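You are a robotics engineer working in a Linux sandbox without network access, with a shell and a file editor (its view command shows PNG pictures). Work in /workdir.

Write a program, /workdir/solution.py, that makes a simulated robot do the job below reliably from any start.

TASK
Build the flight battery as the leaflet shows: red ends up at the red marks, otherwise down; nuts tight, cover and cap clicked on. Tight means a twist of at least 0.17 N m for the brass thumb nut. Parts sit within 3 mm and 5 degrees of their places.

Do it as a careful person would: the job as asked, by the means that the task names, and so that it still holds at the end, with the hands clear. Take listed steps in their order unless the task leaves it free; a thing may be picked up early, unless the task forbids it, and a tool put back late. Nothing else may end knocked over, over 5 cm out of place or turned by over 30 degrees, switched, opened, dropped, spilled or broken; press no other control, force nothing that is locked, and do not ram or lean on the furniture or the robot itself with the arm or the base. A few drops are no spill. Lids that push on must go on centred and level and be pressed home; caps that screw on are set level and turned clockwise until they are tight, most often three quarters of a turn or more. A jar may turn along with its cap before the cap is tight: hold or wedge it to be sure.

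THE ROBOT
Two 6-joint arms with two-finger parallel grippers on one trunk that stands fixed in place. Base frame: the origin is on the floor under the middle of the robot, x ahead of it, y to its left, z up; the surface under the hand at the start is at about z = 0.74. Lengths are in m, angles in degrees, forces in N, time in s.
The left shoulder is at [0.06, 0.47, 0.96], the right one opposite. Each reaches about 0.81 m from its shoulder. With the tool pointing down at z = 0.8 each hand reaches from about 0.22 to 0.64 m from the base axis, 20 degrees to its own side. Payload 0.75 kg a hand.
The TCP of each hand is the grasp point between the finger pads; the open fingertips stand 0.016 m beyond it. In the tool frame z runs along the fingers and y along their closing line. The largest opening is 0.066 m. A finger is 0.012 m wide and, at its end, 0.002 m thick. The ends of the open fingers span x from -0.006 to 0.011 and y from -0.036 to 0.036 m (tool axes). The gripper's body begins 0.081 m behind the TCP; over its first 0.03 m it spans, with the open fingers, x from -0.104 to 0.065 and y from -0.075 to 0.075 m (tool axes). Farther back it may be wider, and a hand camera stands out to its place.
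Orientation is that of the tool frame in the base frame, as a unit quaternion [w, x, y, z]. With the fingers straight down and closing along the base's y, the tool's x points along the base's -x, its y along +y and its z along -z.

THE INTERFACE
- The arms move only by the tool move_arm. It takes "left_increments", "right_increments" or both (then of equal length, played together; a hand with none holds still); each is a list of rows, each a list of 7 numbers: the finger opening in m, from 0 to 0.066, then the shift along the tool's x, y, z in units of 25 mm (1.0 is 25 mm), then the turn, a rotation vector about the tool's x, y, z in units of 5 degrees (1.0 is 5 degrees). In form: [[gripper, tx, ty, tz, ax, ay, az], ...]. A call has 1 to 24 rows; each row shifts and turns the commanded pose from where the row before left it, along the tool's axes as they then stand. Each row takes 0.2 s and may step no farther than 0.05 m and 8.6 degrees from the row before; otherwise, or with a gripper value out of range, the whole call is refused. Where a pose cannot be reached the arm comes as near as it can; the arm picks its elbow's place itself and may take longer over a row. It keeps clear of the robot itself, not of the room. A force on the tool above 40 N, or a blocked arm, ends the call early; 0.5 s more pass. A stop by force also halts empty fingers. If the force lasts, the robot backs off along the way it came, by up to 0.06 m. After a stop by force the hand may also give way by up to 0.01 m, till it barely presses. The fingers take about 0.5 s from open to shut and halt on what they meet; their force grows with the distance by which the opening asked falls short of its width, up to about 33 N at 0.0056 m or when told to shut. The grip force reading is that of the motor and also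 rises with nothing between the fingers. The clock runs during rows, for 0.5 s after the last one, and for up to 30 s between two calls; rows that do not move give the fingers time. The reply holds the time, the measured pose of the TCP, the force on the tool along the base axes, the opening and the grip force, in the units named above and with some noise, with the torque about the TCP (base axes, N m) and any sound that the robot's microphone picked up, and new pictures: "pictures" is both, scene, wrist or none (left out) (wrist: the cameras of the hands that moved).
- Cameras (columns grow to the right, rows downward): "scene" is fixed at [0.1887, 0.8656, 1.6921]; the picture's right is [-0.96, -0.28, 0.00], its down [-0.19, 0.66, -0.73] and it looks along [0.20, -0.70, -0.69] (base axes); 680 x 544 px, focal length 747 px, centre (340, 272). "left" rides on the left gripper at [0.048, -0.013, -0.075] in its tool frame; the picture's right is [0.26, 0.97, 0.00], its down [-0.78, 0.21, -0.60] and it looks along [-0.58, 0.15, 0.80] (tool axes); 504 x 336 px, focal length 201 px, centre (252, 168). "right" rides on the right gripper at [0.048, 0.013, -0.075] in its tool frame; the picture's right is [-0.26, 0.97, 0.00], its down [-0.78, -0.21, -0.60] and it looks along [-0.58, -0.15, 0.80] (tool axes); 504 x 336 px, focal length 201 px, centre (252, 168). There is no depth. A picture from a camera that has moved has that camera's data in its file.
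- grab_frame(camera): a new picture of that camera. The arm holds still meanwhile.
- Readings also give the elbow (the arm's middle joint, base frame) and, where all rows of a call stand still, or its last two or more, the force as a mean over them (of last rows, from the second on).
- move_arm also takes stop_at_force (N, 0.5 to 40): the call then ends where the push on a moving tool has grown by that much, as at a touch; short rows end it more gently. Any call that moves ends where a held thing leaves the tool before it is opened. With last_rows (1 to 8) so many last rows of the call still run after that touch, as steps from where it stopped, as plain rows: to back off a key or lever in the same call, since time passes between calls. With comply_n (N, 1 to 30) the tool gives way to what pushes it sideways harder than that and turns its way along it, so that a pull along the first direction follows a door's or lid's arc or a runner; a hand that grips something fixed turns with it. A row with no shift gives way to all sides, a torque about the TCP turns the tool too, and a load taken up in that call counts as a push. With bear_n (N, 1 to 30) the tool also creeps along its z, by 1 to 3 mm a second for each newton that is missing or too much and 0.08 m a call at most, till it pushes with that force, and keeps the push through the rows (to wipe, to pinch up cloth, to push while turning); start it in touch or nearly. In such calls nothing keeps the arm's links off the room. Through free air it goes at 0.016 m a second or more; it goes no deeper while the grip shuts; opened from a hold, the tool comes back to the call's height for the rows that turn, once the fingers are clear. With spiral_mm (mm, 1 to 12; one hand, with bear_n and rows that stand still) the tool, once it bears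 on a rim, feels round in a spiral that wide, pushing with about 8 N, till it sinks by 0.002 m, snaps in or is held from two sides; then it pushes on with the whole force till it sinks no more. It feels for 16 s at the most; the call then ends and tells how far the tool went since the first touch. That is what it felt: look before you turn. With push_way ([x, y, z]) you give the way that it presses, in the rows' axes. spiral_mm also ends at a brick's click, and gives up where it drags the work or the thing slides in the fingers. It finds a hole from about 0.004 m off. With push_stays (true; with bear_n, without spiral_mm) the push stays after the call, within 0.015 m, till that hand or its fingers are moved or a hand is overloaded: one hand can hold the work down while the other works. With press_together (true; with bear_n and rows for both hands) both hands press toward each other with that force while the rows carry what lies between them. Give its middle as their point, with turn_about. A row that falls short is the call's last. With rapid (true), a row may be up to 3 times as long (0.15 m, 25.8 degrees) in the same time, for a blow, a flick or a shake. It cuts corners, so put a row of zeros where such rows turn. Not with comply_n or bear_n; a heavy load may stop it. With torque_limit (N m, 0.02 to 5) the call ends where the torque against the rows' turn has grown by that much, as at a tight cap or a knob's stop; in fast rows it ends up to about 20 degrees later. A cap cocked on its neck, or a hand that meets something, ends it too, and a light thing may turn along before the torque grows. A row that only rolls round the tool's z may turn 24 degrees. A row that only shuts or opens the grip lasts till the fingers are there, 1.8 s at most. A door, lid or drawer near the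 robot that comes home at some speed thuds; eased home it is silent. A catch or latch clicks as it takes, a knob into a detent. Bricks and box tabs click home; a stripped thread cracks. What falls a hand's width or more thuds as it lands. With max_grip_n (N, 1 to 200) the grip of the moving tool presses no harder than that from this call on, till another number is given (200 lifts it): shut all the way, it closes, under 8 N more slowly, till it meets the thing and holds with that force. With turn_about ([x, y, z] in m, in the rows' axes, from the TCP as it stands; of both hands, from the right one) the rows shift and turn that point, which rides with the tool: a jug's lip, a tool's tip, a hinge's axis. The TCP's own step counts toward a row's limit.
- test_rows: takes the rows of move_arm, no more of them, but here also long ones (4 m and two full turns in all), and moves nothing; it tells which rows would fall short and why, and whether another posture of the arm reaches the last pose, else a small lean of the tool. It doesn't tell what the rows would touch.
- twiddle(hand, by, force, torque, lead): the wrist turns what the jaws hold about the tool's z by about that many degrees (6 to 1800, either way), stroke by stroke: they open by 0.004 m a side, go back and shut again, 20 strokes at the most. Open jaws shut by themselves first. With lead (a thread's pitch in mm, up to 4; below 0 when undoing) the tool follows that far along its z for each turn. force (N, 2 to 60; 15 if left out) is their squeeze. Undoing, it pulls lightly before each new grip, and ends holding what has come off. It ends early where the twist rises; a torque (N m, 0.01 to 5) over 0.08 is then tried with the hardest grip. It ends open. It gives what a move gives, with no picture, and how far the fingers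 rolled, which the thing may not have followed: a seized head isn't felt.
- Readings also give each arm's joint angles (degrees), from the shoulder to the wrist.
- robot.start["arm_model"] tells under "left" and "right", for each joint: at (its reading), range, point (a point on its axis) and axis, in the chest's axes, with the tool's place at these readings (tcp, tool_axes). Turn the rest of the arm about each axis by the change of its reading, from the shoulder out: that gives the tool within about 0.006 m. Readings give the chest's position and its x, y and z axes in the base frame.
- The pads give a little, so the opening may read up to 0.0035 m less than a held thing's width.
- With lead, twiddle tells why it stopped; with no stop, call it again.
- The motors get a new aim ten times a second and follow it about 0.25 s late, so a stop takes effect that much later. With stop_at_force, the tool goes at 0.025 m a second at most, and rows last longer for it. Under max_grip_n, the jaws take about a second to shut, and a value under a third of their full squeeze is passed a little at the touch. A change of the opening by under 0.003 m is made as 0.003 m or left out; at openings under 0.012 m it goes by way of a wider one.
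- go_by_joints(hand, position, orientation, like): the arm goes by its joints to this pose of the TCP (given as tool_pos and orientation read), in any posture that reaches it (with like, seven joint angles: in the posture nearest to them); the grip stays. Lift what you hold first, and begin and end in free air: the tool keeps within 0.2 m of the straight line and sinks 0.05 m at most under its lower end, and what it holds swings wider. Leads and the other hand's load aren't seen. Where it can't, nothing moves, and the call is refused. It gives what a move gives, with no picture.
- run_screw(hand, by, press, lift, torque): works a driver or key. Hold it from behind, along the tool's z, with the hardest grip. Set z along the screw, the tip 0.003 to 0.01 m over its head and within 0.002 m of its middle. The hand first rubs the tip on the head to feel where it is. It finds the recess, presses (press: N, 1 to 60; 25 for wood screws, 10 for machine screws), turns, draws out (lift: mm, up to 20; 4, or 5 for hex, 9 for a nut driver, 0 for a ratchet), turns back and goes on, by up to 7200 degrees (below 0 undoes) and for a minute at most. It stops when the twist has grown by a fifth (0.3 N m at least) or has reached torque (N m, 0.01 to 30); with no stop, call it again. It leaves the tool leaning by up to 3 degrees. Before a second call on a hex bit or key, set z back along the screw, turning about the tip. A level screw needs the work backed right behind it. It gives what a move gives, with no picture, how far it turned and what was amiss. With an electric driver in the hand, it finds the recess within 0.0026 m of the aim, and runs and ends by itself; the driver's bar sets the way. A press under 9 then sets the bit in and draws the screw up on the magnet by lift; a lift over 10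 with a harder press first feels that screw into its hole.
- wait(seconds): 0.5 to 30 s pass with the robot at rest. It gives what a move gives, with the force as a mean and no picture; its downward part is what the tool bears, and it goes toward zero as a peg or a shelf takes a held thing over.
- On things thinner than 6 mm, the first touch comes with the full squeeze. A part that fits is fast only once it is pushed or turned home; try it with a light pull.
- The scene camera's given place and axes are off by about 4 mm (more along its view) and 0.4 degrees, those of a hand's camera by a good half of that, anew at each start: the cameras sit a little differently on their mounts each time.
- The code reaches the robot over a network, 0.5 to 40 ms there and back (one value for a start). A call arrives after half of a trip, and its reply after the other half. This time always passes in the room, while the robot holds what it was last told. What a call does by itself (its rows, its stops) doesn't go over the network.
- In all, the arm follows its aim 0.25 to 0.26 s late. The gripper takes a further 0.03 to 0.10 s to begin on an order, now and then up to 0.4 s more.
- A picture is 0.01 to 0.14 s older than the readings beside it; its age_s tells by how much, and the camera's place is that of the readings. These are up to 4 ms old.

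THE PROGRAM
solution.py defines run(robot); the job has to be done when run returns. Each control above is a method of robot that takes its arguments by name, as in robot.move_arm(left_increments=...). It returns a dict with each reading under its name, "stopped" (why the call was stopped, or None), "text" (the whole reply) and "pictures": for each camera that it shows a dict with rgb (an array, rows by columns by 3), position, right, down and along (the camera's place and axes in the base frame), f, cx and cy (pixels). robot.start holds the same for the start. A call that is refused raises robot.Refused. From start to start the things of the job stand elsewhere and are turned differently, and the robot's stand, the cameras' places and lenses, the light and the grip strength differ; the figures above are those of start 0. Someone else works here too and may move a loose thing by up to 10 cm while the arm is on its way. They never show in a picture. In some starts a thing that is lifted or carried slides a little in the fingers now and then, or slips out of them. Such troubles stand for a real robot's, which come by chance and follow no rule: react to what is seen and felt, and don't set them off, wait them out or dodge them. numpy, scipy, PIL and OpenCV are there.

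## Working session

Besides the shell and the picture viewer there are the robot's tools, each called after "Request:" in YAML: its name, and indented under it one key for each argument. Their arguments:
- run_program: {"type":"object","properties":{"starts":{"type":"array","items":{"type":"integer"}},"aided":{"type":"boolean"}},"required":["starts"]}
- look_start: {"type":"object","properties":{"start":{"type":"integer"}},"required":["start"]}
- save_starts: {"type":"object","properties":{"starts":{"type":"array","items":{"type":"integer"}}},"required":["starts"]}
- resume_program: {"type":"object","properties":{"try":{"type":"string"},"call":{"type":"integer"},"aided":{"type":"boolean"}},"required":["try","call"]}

Start 0 reads:
time_s: 0.0
left_tool_pos: [0.3167, 0.7255, 1.0107]
left_orientation: [-0.01, -0.001, 1.0, -0.01]
left_force: [0.5, 0.1, 0.3]
left_wrist_torque: [0.02, -0.01, -0.01]
left_grip_width: 0.066
left_finger_force: 0.1
left_joint angles: [-44.8, 2.3, 0.0, 96.8, -0.1, 82.6, -44.7]
left_elbow: [0.1111, 0.5201, 1.2572]
right_tool_pos: [0.3331, -0.1158, 1.0272]
right_orientation: [-0.006, -0.003, 1.0, -0.009]
right_force: [-0.4, -0.4, 0.3]
right_wrist_torque: [0.02, -0.01, -0.02]
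right_grip_width: 0.066
right_finger_force: 0.0
right_joint angles: [52.3, 18.5, 0.0, 71.3, 0.0, 91.5, 52.0]
right_elbow: [0.1531, -0.35, 1.2258]
chest position: [0.0, 0.0002, 0.9601]
chest axes: [[1.0, 0.0, 0.0], [0.0, 1.0, 0.0], [0.0, 0.0, 1.0]]
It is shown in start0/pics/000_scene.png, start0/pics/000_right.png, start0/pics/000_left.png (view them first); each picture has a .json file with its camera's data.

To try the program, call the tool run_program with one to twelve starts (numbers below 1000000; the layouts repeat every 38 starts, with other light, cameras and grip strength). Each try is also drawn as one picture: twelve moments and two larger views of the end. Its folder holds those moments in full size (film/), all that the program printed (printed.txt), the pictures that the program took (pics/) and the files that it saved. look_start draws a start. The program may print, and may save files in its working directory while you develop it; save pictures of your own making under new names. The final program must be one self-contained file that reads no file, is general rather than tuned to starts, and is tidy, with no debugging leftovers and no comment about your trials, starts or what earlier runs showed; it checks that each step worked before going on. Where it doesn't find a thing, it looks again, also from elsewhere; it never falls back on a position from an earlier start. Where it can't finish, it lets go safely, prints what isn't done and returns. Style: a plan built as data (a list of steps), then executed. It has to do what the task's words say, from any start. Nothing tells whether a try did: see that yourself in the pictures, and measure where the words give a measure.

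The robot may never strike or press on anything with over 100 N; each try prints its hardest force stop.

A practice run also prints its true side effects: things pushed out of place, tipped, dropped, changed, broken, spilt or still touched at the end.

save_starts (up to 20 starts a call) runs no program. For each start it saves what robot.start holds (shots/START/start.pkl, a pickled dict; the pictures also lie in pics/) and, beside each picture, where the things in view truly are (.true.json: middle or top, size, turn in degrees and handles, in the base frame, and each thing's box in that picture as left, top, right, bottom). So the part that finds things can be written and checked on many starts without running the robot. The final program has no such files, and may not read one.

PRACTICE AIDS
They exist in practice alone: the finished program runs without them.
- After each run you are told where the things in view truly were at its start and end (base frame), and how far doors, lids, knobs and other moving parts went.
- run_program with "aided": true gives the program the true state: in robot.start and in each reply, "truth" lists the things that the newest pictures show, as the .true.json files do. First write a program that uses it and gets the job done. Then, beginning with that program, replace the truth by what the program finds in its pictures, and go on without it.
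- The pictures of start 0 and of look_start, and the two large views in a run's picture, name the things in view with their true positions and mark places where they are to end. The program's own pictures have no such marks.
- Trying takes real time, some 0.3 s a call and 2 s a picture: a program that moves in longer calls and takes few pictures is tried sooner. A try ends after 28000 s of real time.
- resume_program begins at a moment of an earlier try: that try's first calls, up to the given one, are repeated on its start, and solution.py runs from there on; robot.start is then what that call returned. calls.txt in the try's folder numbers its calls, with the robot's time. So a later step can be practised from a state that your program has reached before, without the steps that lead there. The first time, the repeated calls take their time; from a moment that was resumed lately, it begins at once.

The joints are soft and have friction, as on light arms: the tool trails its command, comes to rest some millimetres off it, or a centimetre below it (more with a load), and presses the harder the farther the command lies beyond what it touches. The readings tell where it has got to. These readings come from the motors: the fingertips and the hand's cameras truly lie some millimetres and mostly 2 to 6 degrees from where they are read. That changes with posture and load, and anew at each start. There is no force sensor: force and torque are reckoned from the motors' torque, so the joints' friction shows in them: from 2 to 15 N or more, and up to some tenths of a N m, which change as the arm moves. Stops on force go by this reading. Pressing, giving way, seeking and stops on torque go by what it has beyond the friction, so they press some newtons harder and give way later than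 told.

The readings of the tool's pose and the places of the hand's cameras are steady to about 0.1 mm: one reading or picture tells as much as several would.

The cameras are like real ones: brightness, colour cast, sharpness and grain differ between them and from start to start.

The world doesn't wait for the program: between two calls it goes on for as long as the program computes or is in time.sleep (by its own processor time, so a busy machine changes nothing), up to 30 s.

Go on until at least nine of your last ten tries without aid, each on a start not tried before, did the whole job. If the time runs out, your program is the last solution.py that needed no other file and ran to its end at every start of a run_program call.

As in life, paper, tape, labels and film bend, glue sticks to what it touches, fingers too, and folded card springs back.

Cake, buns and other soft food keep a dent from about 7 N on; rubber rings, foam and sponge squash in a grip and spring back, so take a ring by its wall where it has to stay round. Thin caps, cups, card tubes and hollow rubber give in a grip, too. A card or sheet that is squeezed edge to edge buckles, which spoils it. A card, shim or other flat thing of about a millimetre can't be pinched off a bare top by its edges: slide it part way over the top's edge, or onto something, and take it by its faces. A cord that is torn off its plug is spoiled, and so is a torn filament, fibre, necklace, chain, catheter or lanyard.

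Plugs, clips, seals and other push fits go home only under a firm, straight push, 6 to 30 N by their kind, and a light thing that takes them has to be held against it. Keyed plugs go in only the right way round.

```bash
cd /workdir; ls -laR . | head -50; cat start0/pics/*.json; nproc; free -g; python3 -V; pip list 2>/dev/null
```

```text
.:
total 16
drwxr-xr-x  4 agent agent 4096 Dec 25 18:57 .
drwxr-xr-x 22 root  root  4096 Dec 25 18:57 ..
drwxr-xr-x  2 agent agent 4096 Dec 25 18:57 pics
drwxr-xr-x  3 agent agent 4096 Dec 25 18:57 start0

./pics:
total 8
drwxr-xr-x 2 agent agent 4096 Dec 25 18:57 .
drwxr-xr-x 4 agent agent 4096 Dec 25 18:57 ..

./start0:
total 12
drwxr-xr-x 3 agent agent 4096 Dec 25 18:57 .
drwxr-xr-x 4 agent agent 4096 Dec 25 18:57 ..
drwxr-xr-x 2 agent agent 4096 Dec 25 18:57 pics

./start0/pics:
total 1072
drwxr-xr-x 2 agent agent   4096 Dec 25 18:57 .
drwxr-xr-x 3 agent agent   4096 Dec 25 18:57 ..
-rw-r--r-- 1 agent agent    198 Jan  1  1970 000_left.json
-rw-r--r-- 1 agent agent 214080 Jan  1  1970 000_left.png
-rw-r--r-- 1 agent agent    200 Jan  1  1970 000_right.json
-rw-r--r-- 1 agent agent 268790 Jan  1  1970 000_right.png
-rw-r--r-- 1 agent agent    199 Jan  1  1970 000_scene.json
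-rw-r--r-- 1 agent agent 586763 Jan  1  1970 000_scene.png
{"position": [0.2696, 0.7144, 1.0871], "right": [-0.2577, 0.9661, -0.0148], "down": [0.7871, 0.2187, 0.5768], "along": [0.5605, 0.137, -0.8168], "f": 201.2, "cx": 252.0, "cy": 168.0, "age_s": 0.138}{"position": [0.2878, -0.1031, 1.1025], "right": [0.2504, 0.9679, -0.0206], "down": [0.7842, -0.1903, 0.5906], "along": [0.5678, -0.1641, -0.8067], "f": 201.2, "cx": 252.0, "cy": 168.0, "age_s": 0.14}{"position": [0.1887, 0.8656, 1.6921], "right": [-0.9594, -0.2821, 0.0], "down": [-0.1939, 0.6594, -0.7264], "along": [0.2049, -0.6969, -0.6873], "f": 747.3, "cx": 340.0, "cy": 272.0, "age_s": 0.129}2
               total        used        free      shared  buff/cache   available
Mem:               3           0           3           0           0           3
Swap:              0           0           0
Python 3.13.15
```

View /workdir/start0/pics/000_scene.png

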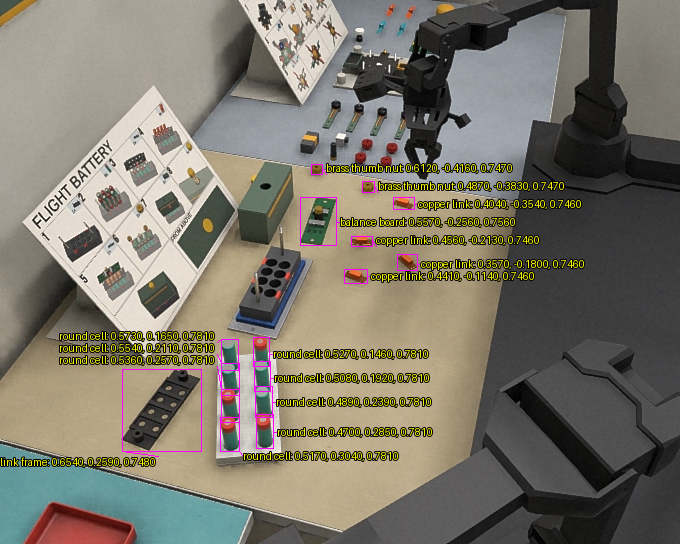

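View /workdir/start0/pics/000_right.png

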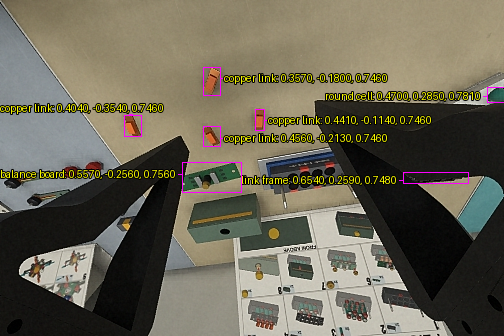

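View /workdir/start0/pics/000_left.png

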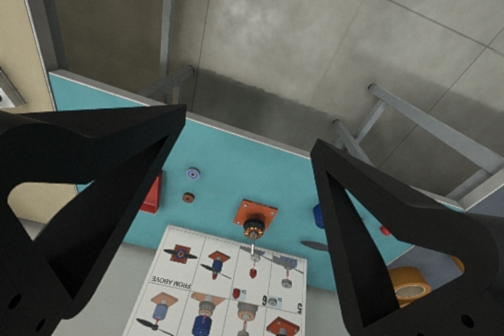

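Request:
save_starts:
  starts: [0,1,2,3,4,5,6,7,8,9,10,11,12,13,14,15,16,17,18,19]

```text
shots/0: start.pkl, pics/000_scene.true.json, pics/000_right.true.json, pics/000_left.true.json
shots/1: start.pkl, pics/000_scene.true.json, pics/000_right.true.json, pics/000_left.true.json
shots/2: start.pkl, pics/000_scene.true.json, pics/000_right.true.json, pics/000_left.true.json
shots/3: start.pkl, pics/000_scene.true.json, pics/000_right.true.json, pics/000_left.true.json
shots/4: start.pkl, pics/000_scene.true.json, pics/000_right.true.json, pics/000_left.true.json
shots/5: start.pkl, pics/000_scene.true.json, pics/000_right.true.json, pics/000_left.true.json
shots/6: start.pkl, pics/000_scene.true.json, pics/000_right.true.json, pics/000_left.true.json
shots/7: start.pkl, pics/000_scene.true.json, pics/000_right.true.json, pics/000_left.true.json
shots/8: start.pkl, pics/000_scene.true.json, pics/000_right.true.json, pics/000_left.true.json
shots/9: start.pkl, pics/000_scene.true.json, pics/000_right.true.json, pics/000_left.true.json
shots/10: start.pkl, pics/000_scene.true.json, pics/000_right.true.json, pics/000_left.true.json
shots/11: start.pkl, pics/000_scene.true.json, pics/000_right.true.json, pics/000_left.true.json
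shots/12: start.pkl, pics/000_scene.true.json, pics/000_right.true.json, pics/000_left.true.json
shots/13: start.pkl, pics/000_scene.true.json, pics/000_right.true.json, pics/000_left.true.json
shots/14: start.pkl, pics/000_scene.true.json, pics/000_right.true.json, pics/000_left.true.json
shots/15: start.pkl, pics/000_scene.true.json, pics/000_right.true.json, pics/000_left.true.json
shots/16: start.pkl, pics/000_scene.true.json, pics/000_right.true.json, pics/000_left.true.json
shots/17: start.pkl, pics/000_scene.true.json, pics/000_right.true.json, pics/000_left.true.json
shots/18: start.pkl, pics/000_scene.true.json, pics/000_right.true.json, pics/000_left.true.json
shots/19: start.pkl, pics/000_scene.true.json, pics/000_right.true.json, pics/000_left.true.json
```

Request:
look_start:
  start: 1

```text
time_s: 0.0
left_tool_pos: [0.3281, 0.1317, 1.0275]
left_orientation: [-0.007, 0.002, 1.0, 0.008]
left_force: [-0.6, 0.3, -0.9]
left_wrist_torque: [-0.04, 0.0, 0.0]
left_grip_width: 0.0661
left_finger_force: 0.1
left_joint angles: [51.6, 15.2, 0.0, 76.1, 0.1, 90.0, 51.4]
left_elbow: [0.1449, 0.3631, 1.2339]
right_tool_pos: [0.3353, -0.1092, 0.9938]
right_orientation: [-0.007, -0.003, 1.0, -0.009]
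right_force: [-0.6, -0.6, -0.4]
right_wrist_torque: [0.01, -0.04, 0.01]
right_grip_width: 0.0661
right_finger_force: 0.1
right_joint angles: [52.6, 20.1, 0.0, 75.1, 0.1, 86.0, 52.3]
right_elbow: [0.1571, -0.343, 1.221]
chest position: [0.0002, -0.0001, 0.96]
chest axes: [[1.0, 0.0, 0.0], [0.0, 1.0, 0.0], [0.0, 0.0, 1.0]]
pictures: runs/002_start1/pics/000_scene.png, runs/002_start1/pics/000_right.png, runs/002_start1/pics/000_left.png
```

```bash
cd /workdir; ls -R shots/0 runs; cat shots/0/pics/000_scene.true.json; python3 -c "
import pickle
d=pickle.load(open('shots/0/start.pkl','rb'))
for k,v in d.items():
    if k=='pictures':
        for c,p in v.items(): print(c,{a:(b if a!='rgb' else b.shape) for a,b in p.items()})
    else: print(k,repr(v))
"; python3 -c "import numpy,scipy,cv2,PIL;print(numpy.__version__,scipy.__version__,cv2.__version__,PIL.__version__)"; which gcc g++ cc; python3 -c "help('modules')" 2>/dev/null | head -100
```

```text
runs:
002_start1

runs/002_start1:
pics

runs/002_start1/pics:
000_left.json
000_left.png
000_right.json
000_right.png
000_scene.json
000_scene.png

shots/0:
pics
start.pkl

shots/0/pics:
000_left.json
000_left.png
000_left.true.json
000_right.json
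000_right.png
000_right.true.json
000_scene.json
000_scene.png
000_scene.true.json
{"time_s": 0.0, "things": [{"name": "round cell", "centre": [0.47, 0.285, 0.781], "size": [0.021, 0.021, 0.07], "yaw": 112.0, "tilt": 0, "foot_top_z": [0.746, 0.816], "box": [256, 414, 273, 448]}, {"name": "round cell", "centre": [0.517, 0.304, 0.781], "size": [0.021, 0.021, 0.07], "yaw": 112.0, "tilt": 0, "foot_top_z": [0.746, 0.816], "box": [220, 417, 239, 451]}, {"name": "round cell", "centre": [0.489, 0.239, 0.781], "size": [0.021, 0.021, 0.07], "yaw": 112.0, "tilt": 180, "foot_top_z": [0.746, 0.816], "box": [255, 386, 272, 417]}, {"name": "round cell", "centre": [0.536, 0.257, 0.781], "size": [0.021, 0.021, 0.07], "yaw": 112.0, "tilt": 0, "foot_top_z": [0.746, 0.816], "box": [221, 389, 239, 422]}, {"name": "round cell", "centre": [0.508, 0.192, 0.781], "size": [0.021, 0.021, 0.07], "yaw": 112.0, "tilt": 180, "foot_top_z": [0.746, 0.816], "box": [254, 361, 270, 391]}, {"name": "round cell", "centre": [0.554, 0.211, 0.781], "size": [0.021, 0.021, 0.07], "yaw": 112.0, "tilt": 180, "foot_top_z": [0.746, 0.816], "box": [221, 363, 239, 395]}, {"name": "round cell", "centre": [0.527, 0.146, 0.781], "size": [0.021, 0.021, 0.07], "yaw": 112.0, "tilt": 0, "foot_top_z": [0.746, 0.816], "box": [253, 337, 269, 366]}, {"name": "round cell", "centre": [0.573, 0.165, 0.781], "size": [0.021, 0.021, 0.07], "yaw": 112.0, "tilt": 180, "foot_top_z": [0.746, 0.816], "box": [221, 339, 238, 370]}, {"name": "link frame", "centre": [0.654, 0.259, 0.748], "size": [0.148, 0.049, 0.017], "yaw": -97.0, "tilt": 0, "foot_top_z": [0.74, 0.757], "box": [122, 369, 201, 451]}, {"name": "copper link", "centre": [0.441, -0.114, 0.746], "size": [0.016, 0.041, 0.013], "yaw": -103.0, "tilt": 0, "foot_top_z": [0.74, 0.753], "box":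 [344, 269, 367, 283]}, {"name": "copper link", "centre": [0.456, -0.213, 0.746], "size": [0.016, 0.041, 0.013], "yaw": -78.0, "tilt": 0, "foot_top_z": [0.74, 0.753], "box": [351, 236, 372, 246]}, {"name": "copper link", "centre": [0.357, -0.18, 0.746], "size": [0.016, 0.041, 0.013], "yaw": -128.0, "tilt": 0, "foot_top_z": [0.74, 0.753], "box": [397, 254, 417, 270]}, {"name": "copper link", "centre": [0.404, -0.354, 0.746], "size": [0.016, 0.041, 0.013], "yaw": -99.0, "tilt": 0, "foot_top_z": [0.74, 0.753], "box": [393, 197, 414, 209]}, {"name": "balance board", "centre": [0.557, -0.256, 0.756], "size": [0.148, 0.044, 0.033], "yaw": -85.0, "tilt": 0, "foot_top_z": [0.74, 0.773], "box": [300, 197, 336, 245]}, {"name": "brass thumb nut", "centre": [0.487, -0.383, 0.747], "size": [0.025, 0.025, 0.014], "yaw": -71.0, "tilt": 0, "foot_top_z": [0.74, 0.754], "box": [362, 181, 374, 192]}, {"name": "brass thumb nut", "centre": [0.612, -0.416, 0.747], "size": [0.025, 0.025, 0.014], "yaw": -109.0, "tilt": 0, "foot_top_z": [0.74, 0.754], "box": [311, 164, 322, 174]}]}stopped None
text 'time_s: 0.0\nleft_tool_pos: [0.3167, 0.7255, 1.0107]\nleft_orientation: [-0.01, -0.001, 1.0, -0.01]\nleft_force: [0.5, 0.1, 0.3]\nleft_wrist_torque: [0.02, -0.01, -0.01]\nleft_grip_width: 0.066\nleft_finger_force: 0.1\nleft_joint angles: [-44.8, 2.3, 0.0, 96.8, -0.1, 82.6, -44.7]\nleft_elbow: [0.1111, 0.5201, 1.2572]\nright_tool_pos: [0.3331, -0.1158, 1.0272]\nright_orientation: [-0.006, -0.003, 1.0, -0.009]\nright_force: [-0.4, -0.4, 0.3]\nright_wrist_torque: [0.02, -0.01, -0.02]\nright_grip_width: 0.066\nright_finger_force: 0.0\nright_joint angles: [52.3, 18.5, 0.0, 71.3, 0.0, 91.5, 52.0]\nright_elbow: [0.1531, -0.35, 1.2258]\nchest position: [0.0, 0.0002, 0.9601]\nchest axes: [[1.0, 0.0, 0.0], [0.0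, 1.0, 0.0], [0.0, 0.0, 1.0]]'
time_s 0.0
left_tool_pos [0.3167, 0.7255, 1.0107]
left_orientation [-0.01, -0.001, 1.0, -0.01]
left_force [0.5, 0.1, 0.3]
left_wrist_torque [0.02, -0.01, -0.01]
left_grip_width 0.066
left_finger_force 0.1
left_joint angles [-44.8, 2.3, 0.0, 96.8, -0.1, 82.6, -44.7]
left_elbow [0.1111, 0.5201, 1.2572]
right_tool_pos [0.3331, -0.1158, 1.0272]
right_orientation [-0.006, -0.003, 1.0, -0.009]
right_force [-0.4, -0.4, 0.3]
right_wrist_torque [0.02, -0.01, -0.02]
right_grip_width 0.066
right_finger_force 0.0
right_joint angles [52.3, 18.5, 0.0, 71.3, 0.0, 91.5, 52.0]
right_elbow [0.1531, -0.35, 1.2258]
chest position [0.0, 0.0002, 0.9601]
chest axes [[1.0, 0.0, 0.0], [0.0, 1.0, 0.0], [0.0, 0.0, 1.0]]
scene {'position': array([0.1887, 0.8656, 1.6921]), 'right': array([-0.9594, -0.2821,  0.    ]), 'down': array([-0.1939,  0.6594, -0.7264]), 'along': array([ 0.2049, -0.6969, -0.6873]), 'f': 747.3, 'cx': 340.0, 'cy': 272.0, 'age_s': 0.129, 'rgb': (544, 680, 3)}
right {'position': array([ 0.2878, -0.1031,  1.1025]), 'right': array([ 0.2504,  0.9679, -0.0206]), 'down': array([ 0.7842, -0.1903,  0.5906]), 'along': array([ 0.5678, -0.1641, -0.8067]), 'f': 201.2, 'cx': 252.0, 'cy': 168.0, 'age_s': 0.14, 'rgb': (336, 504, 3)}
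left {'position': array([0.2696, 0.7144, 1.0871]), 'right': array([-0.2577,  0.9661, -0.0148]), 'down': array([0.7871, 0.2187, 0.5768]), 'along': array([ 0.5605,  0.137 , -0.8168]), 'f': 201.2, 'cx': 252.0, 'cy': 168.0, 'age_s': 0.138, 'rgb': (336, 504, 3)}
arm_model {'left': {'at': [-44.83, 2.27, 0.0, 96.78, -0.07, 82.58, -44.74], 'range': [[-175.0, 175.0], [-104.0, 70.0], [0.0, 0.0], [2.0, 178.0], [-175.0, 175.0], [-105.0, 126.0], [-175.0, 175.0]], 'point': [[0.06, 0.47, -0.048], [0.06, 0.47, 0.0], [0.06, 0.47, 0.0], [0.1106, 0.5203, 0.2974], [0.2507, 0.6596, 0.266], [0.3207, 0.7292, 0.2502], [0.3185, 0.7272, 0.1455]], 'axis': [[0.0, 0.0, -1.0], [-0.705, 0.7092, 0.0], [0.0, 0.0, 0.0], [-0.705, 0.7092, 0.0], [-0.7004, -0.6962, 0.1573], [-0.7049, 0.7093, 0.0012], [0.0211, 0.0192, 0.9996]], 'slides': [False, False, False, False, False, False, False], 'tcp': [0.3166, 0.7254, 0.0506], 'tool_axes': [[-0.9998, -0.0019, 0.0203], [-0.0023, 0.9998, -0.0191], [-0.0203, -0.0192, -0.9996]]}, 'right': {'at': [52.35, 18.47, 0.0, 71.3, 0.02, 91.46, 51.96], 'range': [[-175.0, 175.0], [-104.0, 70.0], [0.0, 0.0], [2.0, 178.0], [-175.0, 175.0], [-105.0, 126.0], [-175.0, 175.0]], 'point': [[0.06, -0.47, -0.0481], [0.06, -0.47, 0.0], [0.06, -0.47, 0.0], [0.1526, -0.35, 0.2657], [0.2747, -0.1917, 0.2665], [0.3358, -0.1125, 0.2669], [0.3344, -0.1143, 0.1622]], 'axis': [[0.0, 0.0, 1.0], [-0.7917, 0.6109, 0.0], [0.0, 0.0, 0.0], [-0.7917, 0.6109, 0.0], [0.6109, 0.7917, 0.004], [-0.7917, 0.6109, 0.0004], [-0.0134, -0.0167, -0.9998]], 'slides': [False, False, False, False, False, False, False], 'tcp': [0.3332, -0.1158, 0.0672], 'tool_axes': [[-0.9999, -0.0059, 0.0127], [-0.0061, 0.9998, -0.0167], [-0.0126, -0.0167, -0.9998]]}}
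2.3.5 1.16.1 4.12.0 12.3.0

Please wait a moment while I gather a list of all available modules...

OpenGL              _stat               fcntl               readline
PIL                 _statistics         filecmp             reprlib
__future__          _string             fileinput           resource
__hello__           _strptime           fnmatch             rlcompleter
__phello__          _struct             fractions           robot_link
_abc                _suggestions        fsspec              runpy
_aix_support        _symtable           ftplib              sched
_android_support    _sysconfig          functools           scipy
_apple_support      _sysconfigdata__linux_x86_64-linux-gnu gc                  secrets
_ast                _testbuffer         genericpath         select
_asyncio            _testcapi           getopt              selectors
_bisect             _testclinic         getpass             shelve
_blake2             _testclinic_limited gettext             shlex
_bz2                _testexternalinspection glfw                shutil
_codecs             _testimportmultiple glob                signal
_codecs_cn          _testinternalcapi   graphlib            site
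_codecs_hk          _testlimitedcapi    grp                 smtplib
_codecs_iso2022     _testmultiphase     gzip                socket
_codecs_jp          _testsinglephase    hashlib             socketserver
_codecs_kr          _thread             heapq               sqlite3
_codecs_tw          _threading_local    hmac                sre_compile
_collections        _tokenize           html                sre_constants
_collections_abc    _tracemalloc        http                sre_parse
_colorize           _typing             idlelib             ssl
_compat_pickle      _uuid               imaplib             stat
_compression        _warnings           importlib           statistics
_contextvars        _weakref            importlib_resources string
_csv                _weakrefset         inspect             stringprep
_ctypes             _xxtestfuzz         io                  struct
_ctypes_test        _zoneinfo           ipaddress           subprocess
_curses             abc                 itertools           symtable
_curses_panel       absl                json                sys
_datetime           antigravity         keyword             sysconfig
_dbm                argparse            linecache           syslog
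_decimal            array               locale              tabnanny
_elementtree        ast                 logging             tarfile
_functools          asyncio             lzma                tempfile
_gdbm               atexit              mailbox             termios
_hashlib            base64              marshal             test
_heapq              bdb                 math                textwrap
_imp                binascii            mimetypes           this
_interpchannels     bisect              mmap                threading
_interpqueues       builtins            modulefinder        time
_interpreters       bz2                 mujoco              timeit
_io                 cProfile            multiprocessing     tkinter
_ios_support        calendar            netrc               token
_json               cmath               ntpath              tokenize
_locale             cmd                 nturl2path          tomllib
_lsprof             code                numbers             trace
_lzma               codecs              numpy               traceback
_markupbase         codeop              opcode              tracemalloc
_md5                collections         operator            tty
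_multibytecodec     colorsys            optparse            turtle
_multiprocessing    compileall          os                  turtledemo
_opcode             concurrent          pathlib             types
_opcode_metadata    configparser        pdb                 typing
_operator           contextlib          pickle              typing_extensions
_osx_support        contextvars         pickletools         unicodedata
_pickle             copy                pkgutil             unittest
_posixshmem         copyreg             platform            urllib
_posixsubprocess    csv                 plistlib            uuid
_py_abc             ctypes              poplib              venv
_pydatetime         curses              posix               warnings
_pydecimal          cv2                 posixpath           wave
_pyio               dataclasses         pprint              weakref
_pylong             datetime            profile             webbrowser
_pyrepl             dbm                 pstats              wsgiref
_queue              decimal             pty                 xml
_random             difflib             pwd                 xmlrpc
_sha1               dis                 py_compile          xxlimited
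_sha2               doctest             pyclbr              xxlimited_35
_sha3               email               pydoc               xxsubtype
_signal             encodings           pydoc_data          zipapp
_sitebuiltins       ensurepip           pyexpat             zipfile
_socket             enum                queue               zipimport
_sqlite3            errno               quopri              zipp
_sre                etils               random              zlib
_ssl                faulthandler        re                  zoneinfo

Enter any module name to get more help.  Or, type "modules spam" to search
for modules whose name or summary contain the string "spam".
which: no gcc in (/usr/local/sbin:/usr/local/bin:/usr/sbin:/usr/bin:/sbin:/bin)
which: no g++ in (/usr/local/sbin:/usr/local/bin:/usr/sbin:/usr/bin:/sbin:/bin)
which: no cc in (/usr/local/sbin:/usr/local/bin:/usr/sbin:/usr/bin:/sbin:/bin)
```

View /workdir/runs/002_start1/pics/000_scene.png

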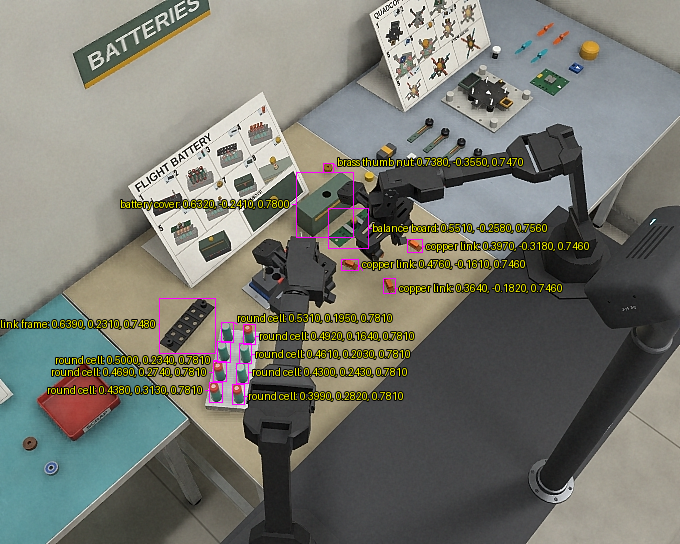

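```bash
cd /workdir; mkdir -p v; cat > tools_m.py <<'E'
import cv2, numpy as np, sys
def montage(ims, cols, out, scale=1):
    ims=[cv2.resize(i,None,fx=scale,fy=scale,interpolation=cv2.INTER_CUBIC if scale>1 else cv2.INTER_AREA) for i in ims]
    h=max(i.shape[0] for i in ims); w=max(i.shape[1] for i in ims)
    rows=(len(ims)+cols-1)//cols
    M=np.zeros((rows*h,cols*w,3),np.uint8)
    for k,i in enumerate(ims):
        M[k//cols*h:k//cols*h+i.shape[0],k%cols*w:k%cols*w+i.shape[1]]=i
    cv2.imwrite(out,M)
E
python3 -c "
from tools_m import *
montage([cv2.imread(f'shots/{i}/pics/000_scene.png') for i in range(0,9)],3,'v/a.png')
im=cv2.imread('shots/0/pics/000_scene.png')[70:480,10:430]
montage([im],1,'v/b.png',3.5)
import json,pickle
for s in range(20):
    names={}
    for c in ['scene','left','right']:
        for t in json.load(open(f'shots/{s}/pics/000_{c}.true.json'))['things']:
            names.setdefault(t['name'],{})[tuple(t['centre'])]=t
    d=pickle.load(open(f'shots/{s}/start.pkl','rb'))
    print(s, d['pictures']['scene']['position'], d['pictures']['scene']['f'],d['pictures']['left']['f'], d['left_tool_pos'],d['right_tool_pos'],d['chest position'])
    for n,v in names.items():
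        print('   ',n,list(v.values())[0]['size'],[(k,t['yaw']) if n!='round cell' else (k[:2],t['tilt']) for k,t in v.items()])
" | cut -c1-330 | head -90
```

```text
0 [0.1887 0.8656 1.6921] 747.3 201.2 [0.3167, 0.7255, 1.0107] [0.3331, -0.1158, 1.0272] [0.0, 0.0002, 0.9601]
    round cell [0.021, 0.021, 0.07] [((0.47, 0.285), 0), ((0.517, 0.304), 0), ((0.489, 0.239), 180), ((0.536, 0.257), 0), ((0.508, 0.192), 180), ((0.554, 0.211), 180), ((0.527, 0.146), 0), ((0.573, 0.165), 180)]
    link frame [0.148, 0.049, 0.017] [((0.654, 0.259, 0.748), -97.0)]
    copper link [0.016, 0.041, 0.013] [((0.441, -0.114, 0.746), -103.0), ((0.456, -0.213, 0.746), -78.0), ((0.357, -0.18, 0.746), -128.0), ((0.404, -0.354, 0.746), -99.0)]
    balance board [0.148, 0.044, 0.033] [((0.557, -0.256, 0.756), -85.0)]
    brass thumb nut [0.025, 0.025, 0.014] [((0.487, -0.383, 0.747), -71.0), ((0.612, -0.416, 0.747), -109.0)]
1 [-0.246   0.6532  2.2796] 747.3 201.2 [0.3281, 0.1317, 1.0275] [0.3353, -0.1092, 0.9938] [0.0002, -0.0001, 0.96]
    round cell [0.021, 0.021, 0.07] [((0.399, 0.282), 0), ((0.438, 0.313), 0), ((0.43, 0.243), 180), ((0.469, 0.274), 0), ((0.461, 0.203), 180), ((0.5, 0.234), 180), ((0.492, 0.164), 0), ((0.531, 0.195), 180)]
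    link frame [0.148, 0.049, 0.017] [((0.639, 0.231, 0.748), -79.0)]
    copper link [0.016, 0.041, 0.013] [((0.476, -0.161, 0.746), -74.0), ((0.364, -0.182, 0.746), -118.0), ((0.452, -0.233, 0.746), -65.0), ((0.397, -0.318, 0.746), -87.0)]
    balance board [0.148, 0.044, 0.033] [((0.551, -0.258, 0.756), -92.0)]
    brass thumb nut [0.025, 0.025, 0.014] [((0.738, -0.355, 0.747), -52.0)]
    battery cover [0.162, 0.058, 0.079] [((0.632, -0.241, 0.78), -91.0)]
2 [-0.5445 -0.9797  1.9707] 747.3 201.2 [0.3736, 0.1863, 0.9941] [0.333, -0.1147, 1.0075] [0.0, 0.0, 0.9601]
    round cell [0.021, 0.021, 0.07] [((0.403, 0.189), 0), ((0.449, 0.168), 0), ((0.382, 0.144), 180), ((0.428, 0.123), 0), ((0.361, 0.098), 180), ((0.407, 0.077), 180), ((0.34, 0.053), 0), ((0.386, 0.032), 180)]
    link frame [0.148, 0.049, 0.017] [((0.559, 0.229, 0.748), -72.0)]
    copper link [0.016, 0.041, 0.013] [((0.407, -0.064, 0.746), -61.0), ((0.457, -0.132, 0.746), -71.0), ((0.431, -0.231, 0.746), -69.0), ((0.467, -0.279, 0.746), -74.0)]
    balance board [0.148, 0.044, 0.033] [((0.559, -0.25, 0.756), -94.0)]
    brass thumb nut [0.025, 0.025, 0.014] [((0.474, -0.384, 0.747), -99.0), ((0.541, -0.4, 0.747), -98.0)]
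3 [ 0.0669 -1.0397  1.6949] 747.3 201.2 [0.3165, 0.1592, 1.0538] [0.2685, -0.1068, 1.0617] [-0.0, 0.0001, 0.96]
    round cell [0.021, 0.021, 0.07] [((0.39, 0.272), 0), ((0.439, 0.282), 0), ((0.4, 0.223), 180), ((0.449, 0.233), 0), ((0.411, 0.174), 180), ((0.46, 0.184), 180), ((0.421, 0.125), 0), ((0.47, 0.135), 180)]
    link frame [0.148, 0.049, 0.017] [((0.603, 0.268, 0.748), -104.0)]
    copper link [0.016, 0.041, 0.013] [((0.36, -0.084, 0.746), -98.0), ((0.383, -0.145, 0.746), -103.0), ((0.485, -0.185, 0.746), -74.0), ((0.486, -0.312, 0.746), -112.0)]
    balance board [0.148, 0.044, 0.033] [((0.571, -0.257, 0.756), -88.0)]
    brass thumb nut [0.025, 0.025, 0.014] [((0.421, -0.295, 0.747), -75.0), ((0.542, -0.415, 0.747), -119.0)]
4 [ 0.0985 -0.9551  1.7889] 747.3 201.2 [0.261, 0.1279, 1.0909] [0.2613, -0.124, 1.0918] [0.0002, 0.0002, 0.9598]
    round cell [0.021, 0.021, 0.07] [((0.424, 0.241), 0), ((0.468, 0.217), 0), ((0.4, 0.197), 180), ((0.444, 0.173), 0), ((0.376, 0.153), 180), ((0.42, 0.13), 180), ((0.352, 0.11), 0), ((0.396, 0.086), 180)]
    link frame [0.148, 0.049, 0.017] [((0.635, 0.26, 0.748), -91.0)]
    copper link [0.016, 0.041, 0.013] [((0.425, -0.078, 0.746), -95.0), ((0.384, -0.121, 0.746), -61.0), ((0.455, -0.222, 0.746), -103.0), ((0.381, -0.33, 0.746), -59.0)]
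    balance board [0.148, 0.044, 0.033] [((0.548, -0.242, 0.756), -91.0)]
    brass thumb nut [0.025, 0.025, 0.014] [((0.467, -0.383, 0.747), -100.0), ((0.616, -0.375, 0.747), -90.0)]
5 [-0.0608  0.5472  1.9977] 747.3 201.2 [0.3091, 0.1729, 1.0614] [0.3245, -0.1394, 1.028] [-0.0001, 0.0, 0.96]
    round cell [0.021, 0.021, 0.07] [((0.514, 0.331), 0), ((0.562, 0.317), 0), ((0.499, 0.283), 180), ((0.547, 0.269), 0), ((0.485, 0.236), 180), ((0.533, 0.221), 180), ((0.471, 0.188), 0), ((0.519, 0.173), 180)]
    link frame [0.148, 0.049, 0.017] [((0.665, 0.218, 0.748), -90.0)]
    copper link [0.016, 0.041, 0.013] [((0.432, -0.147, 0.746), -69.0), ((0.445, -0.233, 0.746), -93.0), ((0.382, -0.285, 0.746), -115.0), ((0.352, -0.226, 0.746), -88.0)]
    balance board [0.148, 0.044, 0.033] [((0.552, -0.264, 0.756), -93.0)]
    brass thumb nut [0.025, 0.025, 0.014] [((0.429, -0.375, 0.747), -96.0)]
    battery cover [0.162, 0.058, 0.079] [((0.656, -0.241, 0.78), -95.0)]
6 [ 0.0779 -0.9135  1.7875] 747.3 201.2 [0.337, 0.1077, 1.0233] [0.326, -0.1357, 1.0434] [-0.0, 0.0001, 0.9599]
    round cell [0.021, 0.021, 0.07] [((0.35, 0.175), 0), ((0.392, 0.201), 0), ((0.376, 0.132), 180), ((0.419, 0.159), 0), ((0.403, 0.09), 180), ((0.445, 0.116), 180), ((0.429, 0.048), 0), ((0.471, 0.074), 180)]
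    link frame [0.148, 0.049, 0.017] [((0.634, 0.201, 0.748), -89.0)]
    copper link [0.016, 0.041, 0.013] [((0.434, -0.082, 0.746), -67.0), ((0.374, -0.129, 0.746), -93.0), ((0.435, -0.292, 0.746), -99.0), ((0.445, -0.348, 0.746), -92.0)]
    balance board [0.148, 0.044, 0.033] [((0.549, -0.242, 0.756), -86.0)]
    brass thumb nut [0.025, 0.025, 0.014] [((0.462, -0.396, 0.747), -74.0), ((0.542, -0.372, 0.747), -89.0)]
7 [0.2352 0.5855 1.5487] 747.3 201.2 [0.2793, 0.0767, 1.0672] [0.3551, -0.2201, 1.0548] [-0.0001, 0.0, 0.96]
    round cell [0.021, 0.021, 0.07] [((0.354, 0.152), 0), ((0.403, 0.165), 0), ((0.368, 0.103), 180), ((0.416, 0.117), 0), ((0.381, 0.055), 180), ((0.429, 0.069), 180), ((0.395, 0.007), 0), ((0.443, 0.02), 180)]
    link frame [0.148, 0.049, 0.017] [((0.639, 0.175, 0.748), -100.0)]
    copper link [0.016, 0.041, 0.013] [((0.424, -0.154, 0.746), -119.0), ((0.372, -0.206, 0.746), -78.0), ((0.426, -0.282, 0.746), -99.0), ((0.431, -0.334, 0.746), -96.0)]
    balance board [0.148, 0.044, 0.033] [((0.548, -0.242, 0.756), -87.0)]
    brass thumb nut [0.025, 0.025, 0.014] [((0.509, -0.406, 0.747), -96.0), ((0.584, -0.38, 0.747), -106.0)]
8 [ 0.14   -0.3628  2.0962] 747.3 201.2 [0.3239, 0.1426, 1.0577] [0.3102, -0.1694, 1.0861] [-0.0, 0.0, 0.9599]
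    round cell [0.021, 0.021, 0.07] [((0.432, 0.163), 0), ((0.475, 0.136), 0), ((0.405, 0.121), 180), ((0.448, 0.094), 0), ((0.379, 0.079), 180), ((0.421, 0.052), 180), ((0.352, 0.036), 0), ((0.394, 0.01), 180)]
    link frame [0.148, 0.049, 0.017] [((0.587, 0.201, 0.748), -74.0)]
    copper link [0.016, 0.041, 0.013] [((0.401, -0.062, 0.746), -81.0), ((0.458, -0.178, 0.746), -113.0), ((0.361, -0.181, 0.746), -81.0), ((0.404, -0.234, 0.746), -114.0)]
    balance board [0.148, 0.044, 0.033] [((0.548, -0.249, 0.756), -87.0)]
    brass thumb nut [0.025, 0.025, 0.014] [((0.449, -0.375, 0.747), -99.0), ((0.615, -0.409, 0.747), -72.0)]
9 [0.0753 0.8707 1.698 ] 747.3 201.2 [0.3354, 0.1116, 1.0408] [0.3139, -0.1618, 1.0346] [0.0001, 0.0001, 0.9601]
    round cell [0.021, 0.021, 0.07] [((0.325, 0.232), 0), ((0.366, 0.261), 0), ((0.353, 0.191), 180), ((0.394, 0.22), 0), ((0.382, 0.15), 180), ((0.423, 0.179), 180), ((0.41, 0.109), 0), ((0.451, 0.137), 180)]
    link frame [0.148, 0.049, 0.017] [((0.602, 0.197, 0.748), -99.0)]
    copper link [0.016, 0.041, 0.013] [((0.45, -0.168, 0.746), -108.0), ((0.422, -0.246, 0.746), -95.0), ((0.39, -0.199, 0.746), -102.0), ((0.404, -0.323, 0.746), -120.0)]
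    balance board [0.148, 0.044, 0.033] [((0.545, -0.229, 0.756), -95.0)]
    brass thumb nut [0.025, 0.025, 0.014] [((0.547, -0.342, 0.747), -102.0), ((0.628, -0.398, 0.747), -104.0)]
10 [0.1905 0.9014 1.6596] 747.3 201.2 [0.3081, 0.7335, 0.9951] [0.338, -0.1003, 1.0383] [0.0001, 0.0001, 0.96]
    round cell [0.021, 0.021, 0.07] [((0.481, 0.322), 0), ((0.528, 0.305), 0), ((0.465, 0.275), 180), ((0.512, 0.258), 0), ((0.448, 0.228), 180), ((0.495, 0.211), 180), ((0.431, 0.181), 0), ((0.478, 0.164), 180)]
    link frame [0.148, 0.049, 0.017] [((0.603, 0.179, 0.748), -91.0)]
    copper link [0.016, 0.041, 0.013] [((0.469, -0.084, 0.746), -128.0), ((0.375, -0.17, 0.746), -116.0), ((0.468, -0.181, 0.746), -98.0), ((0.362, -0.246, 0.746), -116.0)]
    balance board [0.148, 0.044, 0.033] [((0.545, -0.265, 0.756), -86.0)]
    brass thumb nut [0.025, 0.025, 0.014] [((0.56, -0.419, 0.747), -82.0), ((0.622, -0.389, 0.747), -111.0)]
11 [-0.2083 -0.7056  1.8113] 747.3 201.2 [0.3292, 0.1282, 0.9856] [0.3229, -0.1428, 1.0135] [0.0001, -0.0, 0.9601]
    round cell [0.021, 0.021, 0.07] [((0.394, 0.271), 0), ((0.444, 0.269), 0), ((0.392, 0.221), 180), ((0.442, 0.219), 0), ((0.39, 0.171), 180), ((0.44, 0.169), 180), ((0.389, 0.121), 0), ((0.439, 0.119), 180)]
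    link frame [0.148, 0.049, 0.017] [((0.591, 0.26, 0.748), -121.0)]
    copper link [0.016, 0.041, 0.013] [((0.433, -0.123, 0.746), -124.0), ((0.457, -0.229, 0.746), -56.0), ((0.367, -0.247, 0.746), -107.0), ((0.41, -0.294, 0.746), -79.0)]
    balance board [0.148, 0.044, 0.033] [((0.566, -0.264, 0.756), -90.0)]
    brass thumb nut [0.025, 0.025, 0.014] [((0.427, -0.34, 0.747), -87.0), ((0.735, -0.342, 0.747), -102.0)]
12 [ 0.12   -0.7223  1.4675] 622.4 201.2 [0.4166, 0.1943, 0.9654] [0.3101, -0.1704, 1.0921] [0.0, 0.0, 0.96]
    round cell [0.021, 0.021, 0.07] [((0.339, 0.239), 0), ((0.378, 0.27), 0), ((0.37, 0.2), 180), ((0.409, 0.231), 0), ((0.402, 0.161), 180), ((0.441, 0.192), 180), ((0.433, 0.122), 0), ((0.472, 0.153), 180)]
    link frame [0.148, 0.049, 0.017] [((0.657, 0.223, 0.748), -75.0)]
    copper link [0.016, 0.041, 0.013] [((0.445, -0.176, 0.746), -90.0), ((0.381, -0.172, 0.746), -74.0), ((0.413, -0.238, 0.746), -124.0), ((0.452, -0.367, 0.746), -55.0)]
    balance board [0.148, 0.044, 0.033] [((0.542, -0.246, 0.756), -90.0)]
    brass thumb nut [0.025, 0.025, 0.014] [((0.574, -0.397, 0.747), -89.0), ((0.631, -0.391, 0.747), -97.0)]
13 [0.2679 0.5689 1.6328] 618.8 201.2 [0.3048, 0.1811, 1.0702] [0.3901, -0.1454, 0.9656] [-0.0, -0.0, 0.96]
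    round cell [0.021, 0.021, 0.07] [((0.445, 0.246), 0), ((0.494, 0.242), 0), ((0.441, 0.196), 180), ((0.491, 0.193), 0), ((0.437, 0.147), 180), ((0.487, 0.143), 180), ((0.433, 0.097), 0), ((0.483, 0.093), 180)]
    link frame [0.148, 0.049, 0.017] [((0.599, 0.272, 0.748), -56.0)]
    copper link [0.016, 0.041, 0.013] [((0.428, -0.125, 0.746), -75.0), ((0.365, -0.153, 0.746), -85.0), ((0.387, -0.219, 0.746), -58.0), ((0.48, -0.331, 0.746), -103.0)]
    balance board [0.148, 0.044, 0.033] [((0.569, -0.264, 0.756), -94.0)]
    brass thumb nut [0.025, 0.025, 0.014] [((0.676, -0.311, 0.747), -60.0), ((0.492, -0.402, 0.747), -120.0)]
14 [ 0.1189 -0.6983  1.4841] 631.6 201.2 [0.3388, 0.1006, 1.0054] [0.3624, -0.207, 0.9958] [0.0001, 0.0, 0.96]
    round cell [0.021, 0.021, 0.07] [((0.357, 0.187), 0), ((0.407, 0.195), 0), ((0.366, 0.138), 180), ((0.415, 0.146), 0), ((0.374, 0.088), 180), ((0.423, 0.097), 180), ((0.382, 0.039), 0), ((0.431, 0.047), 180)]
    link frame [0.148, 0.049, 0.017] [((0.533, 0.193, 0.748), -69.0)]
    copper link [0.016, 0.041, 0.013] [((0.395, -0.059, 0.746), -108.0), ((0.404, -0.174, 0.746), -73.0), ((0.448, -0.219, 0.746), -76.0), ((0.474, -0.344, 0.746), -78.0)]
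```

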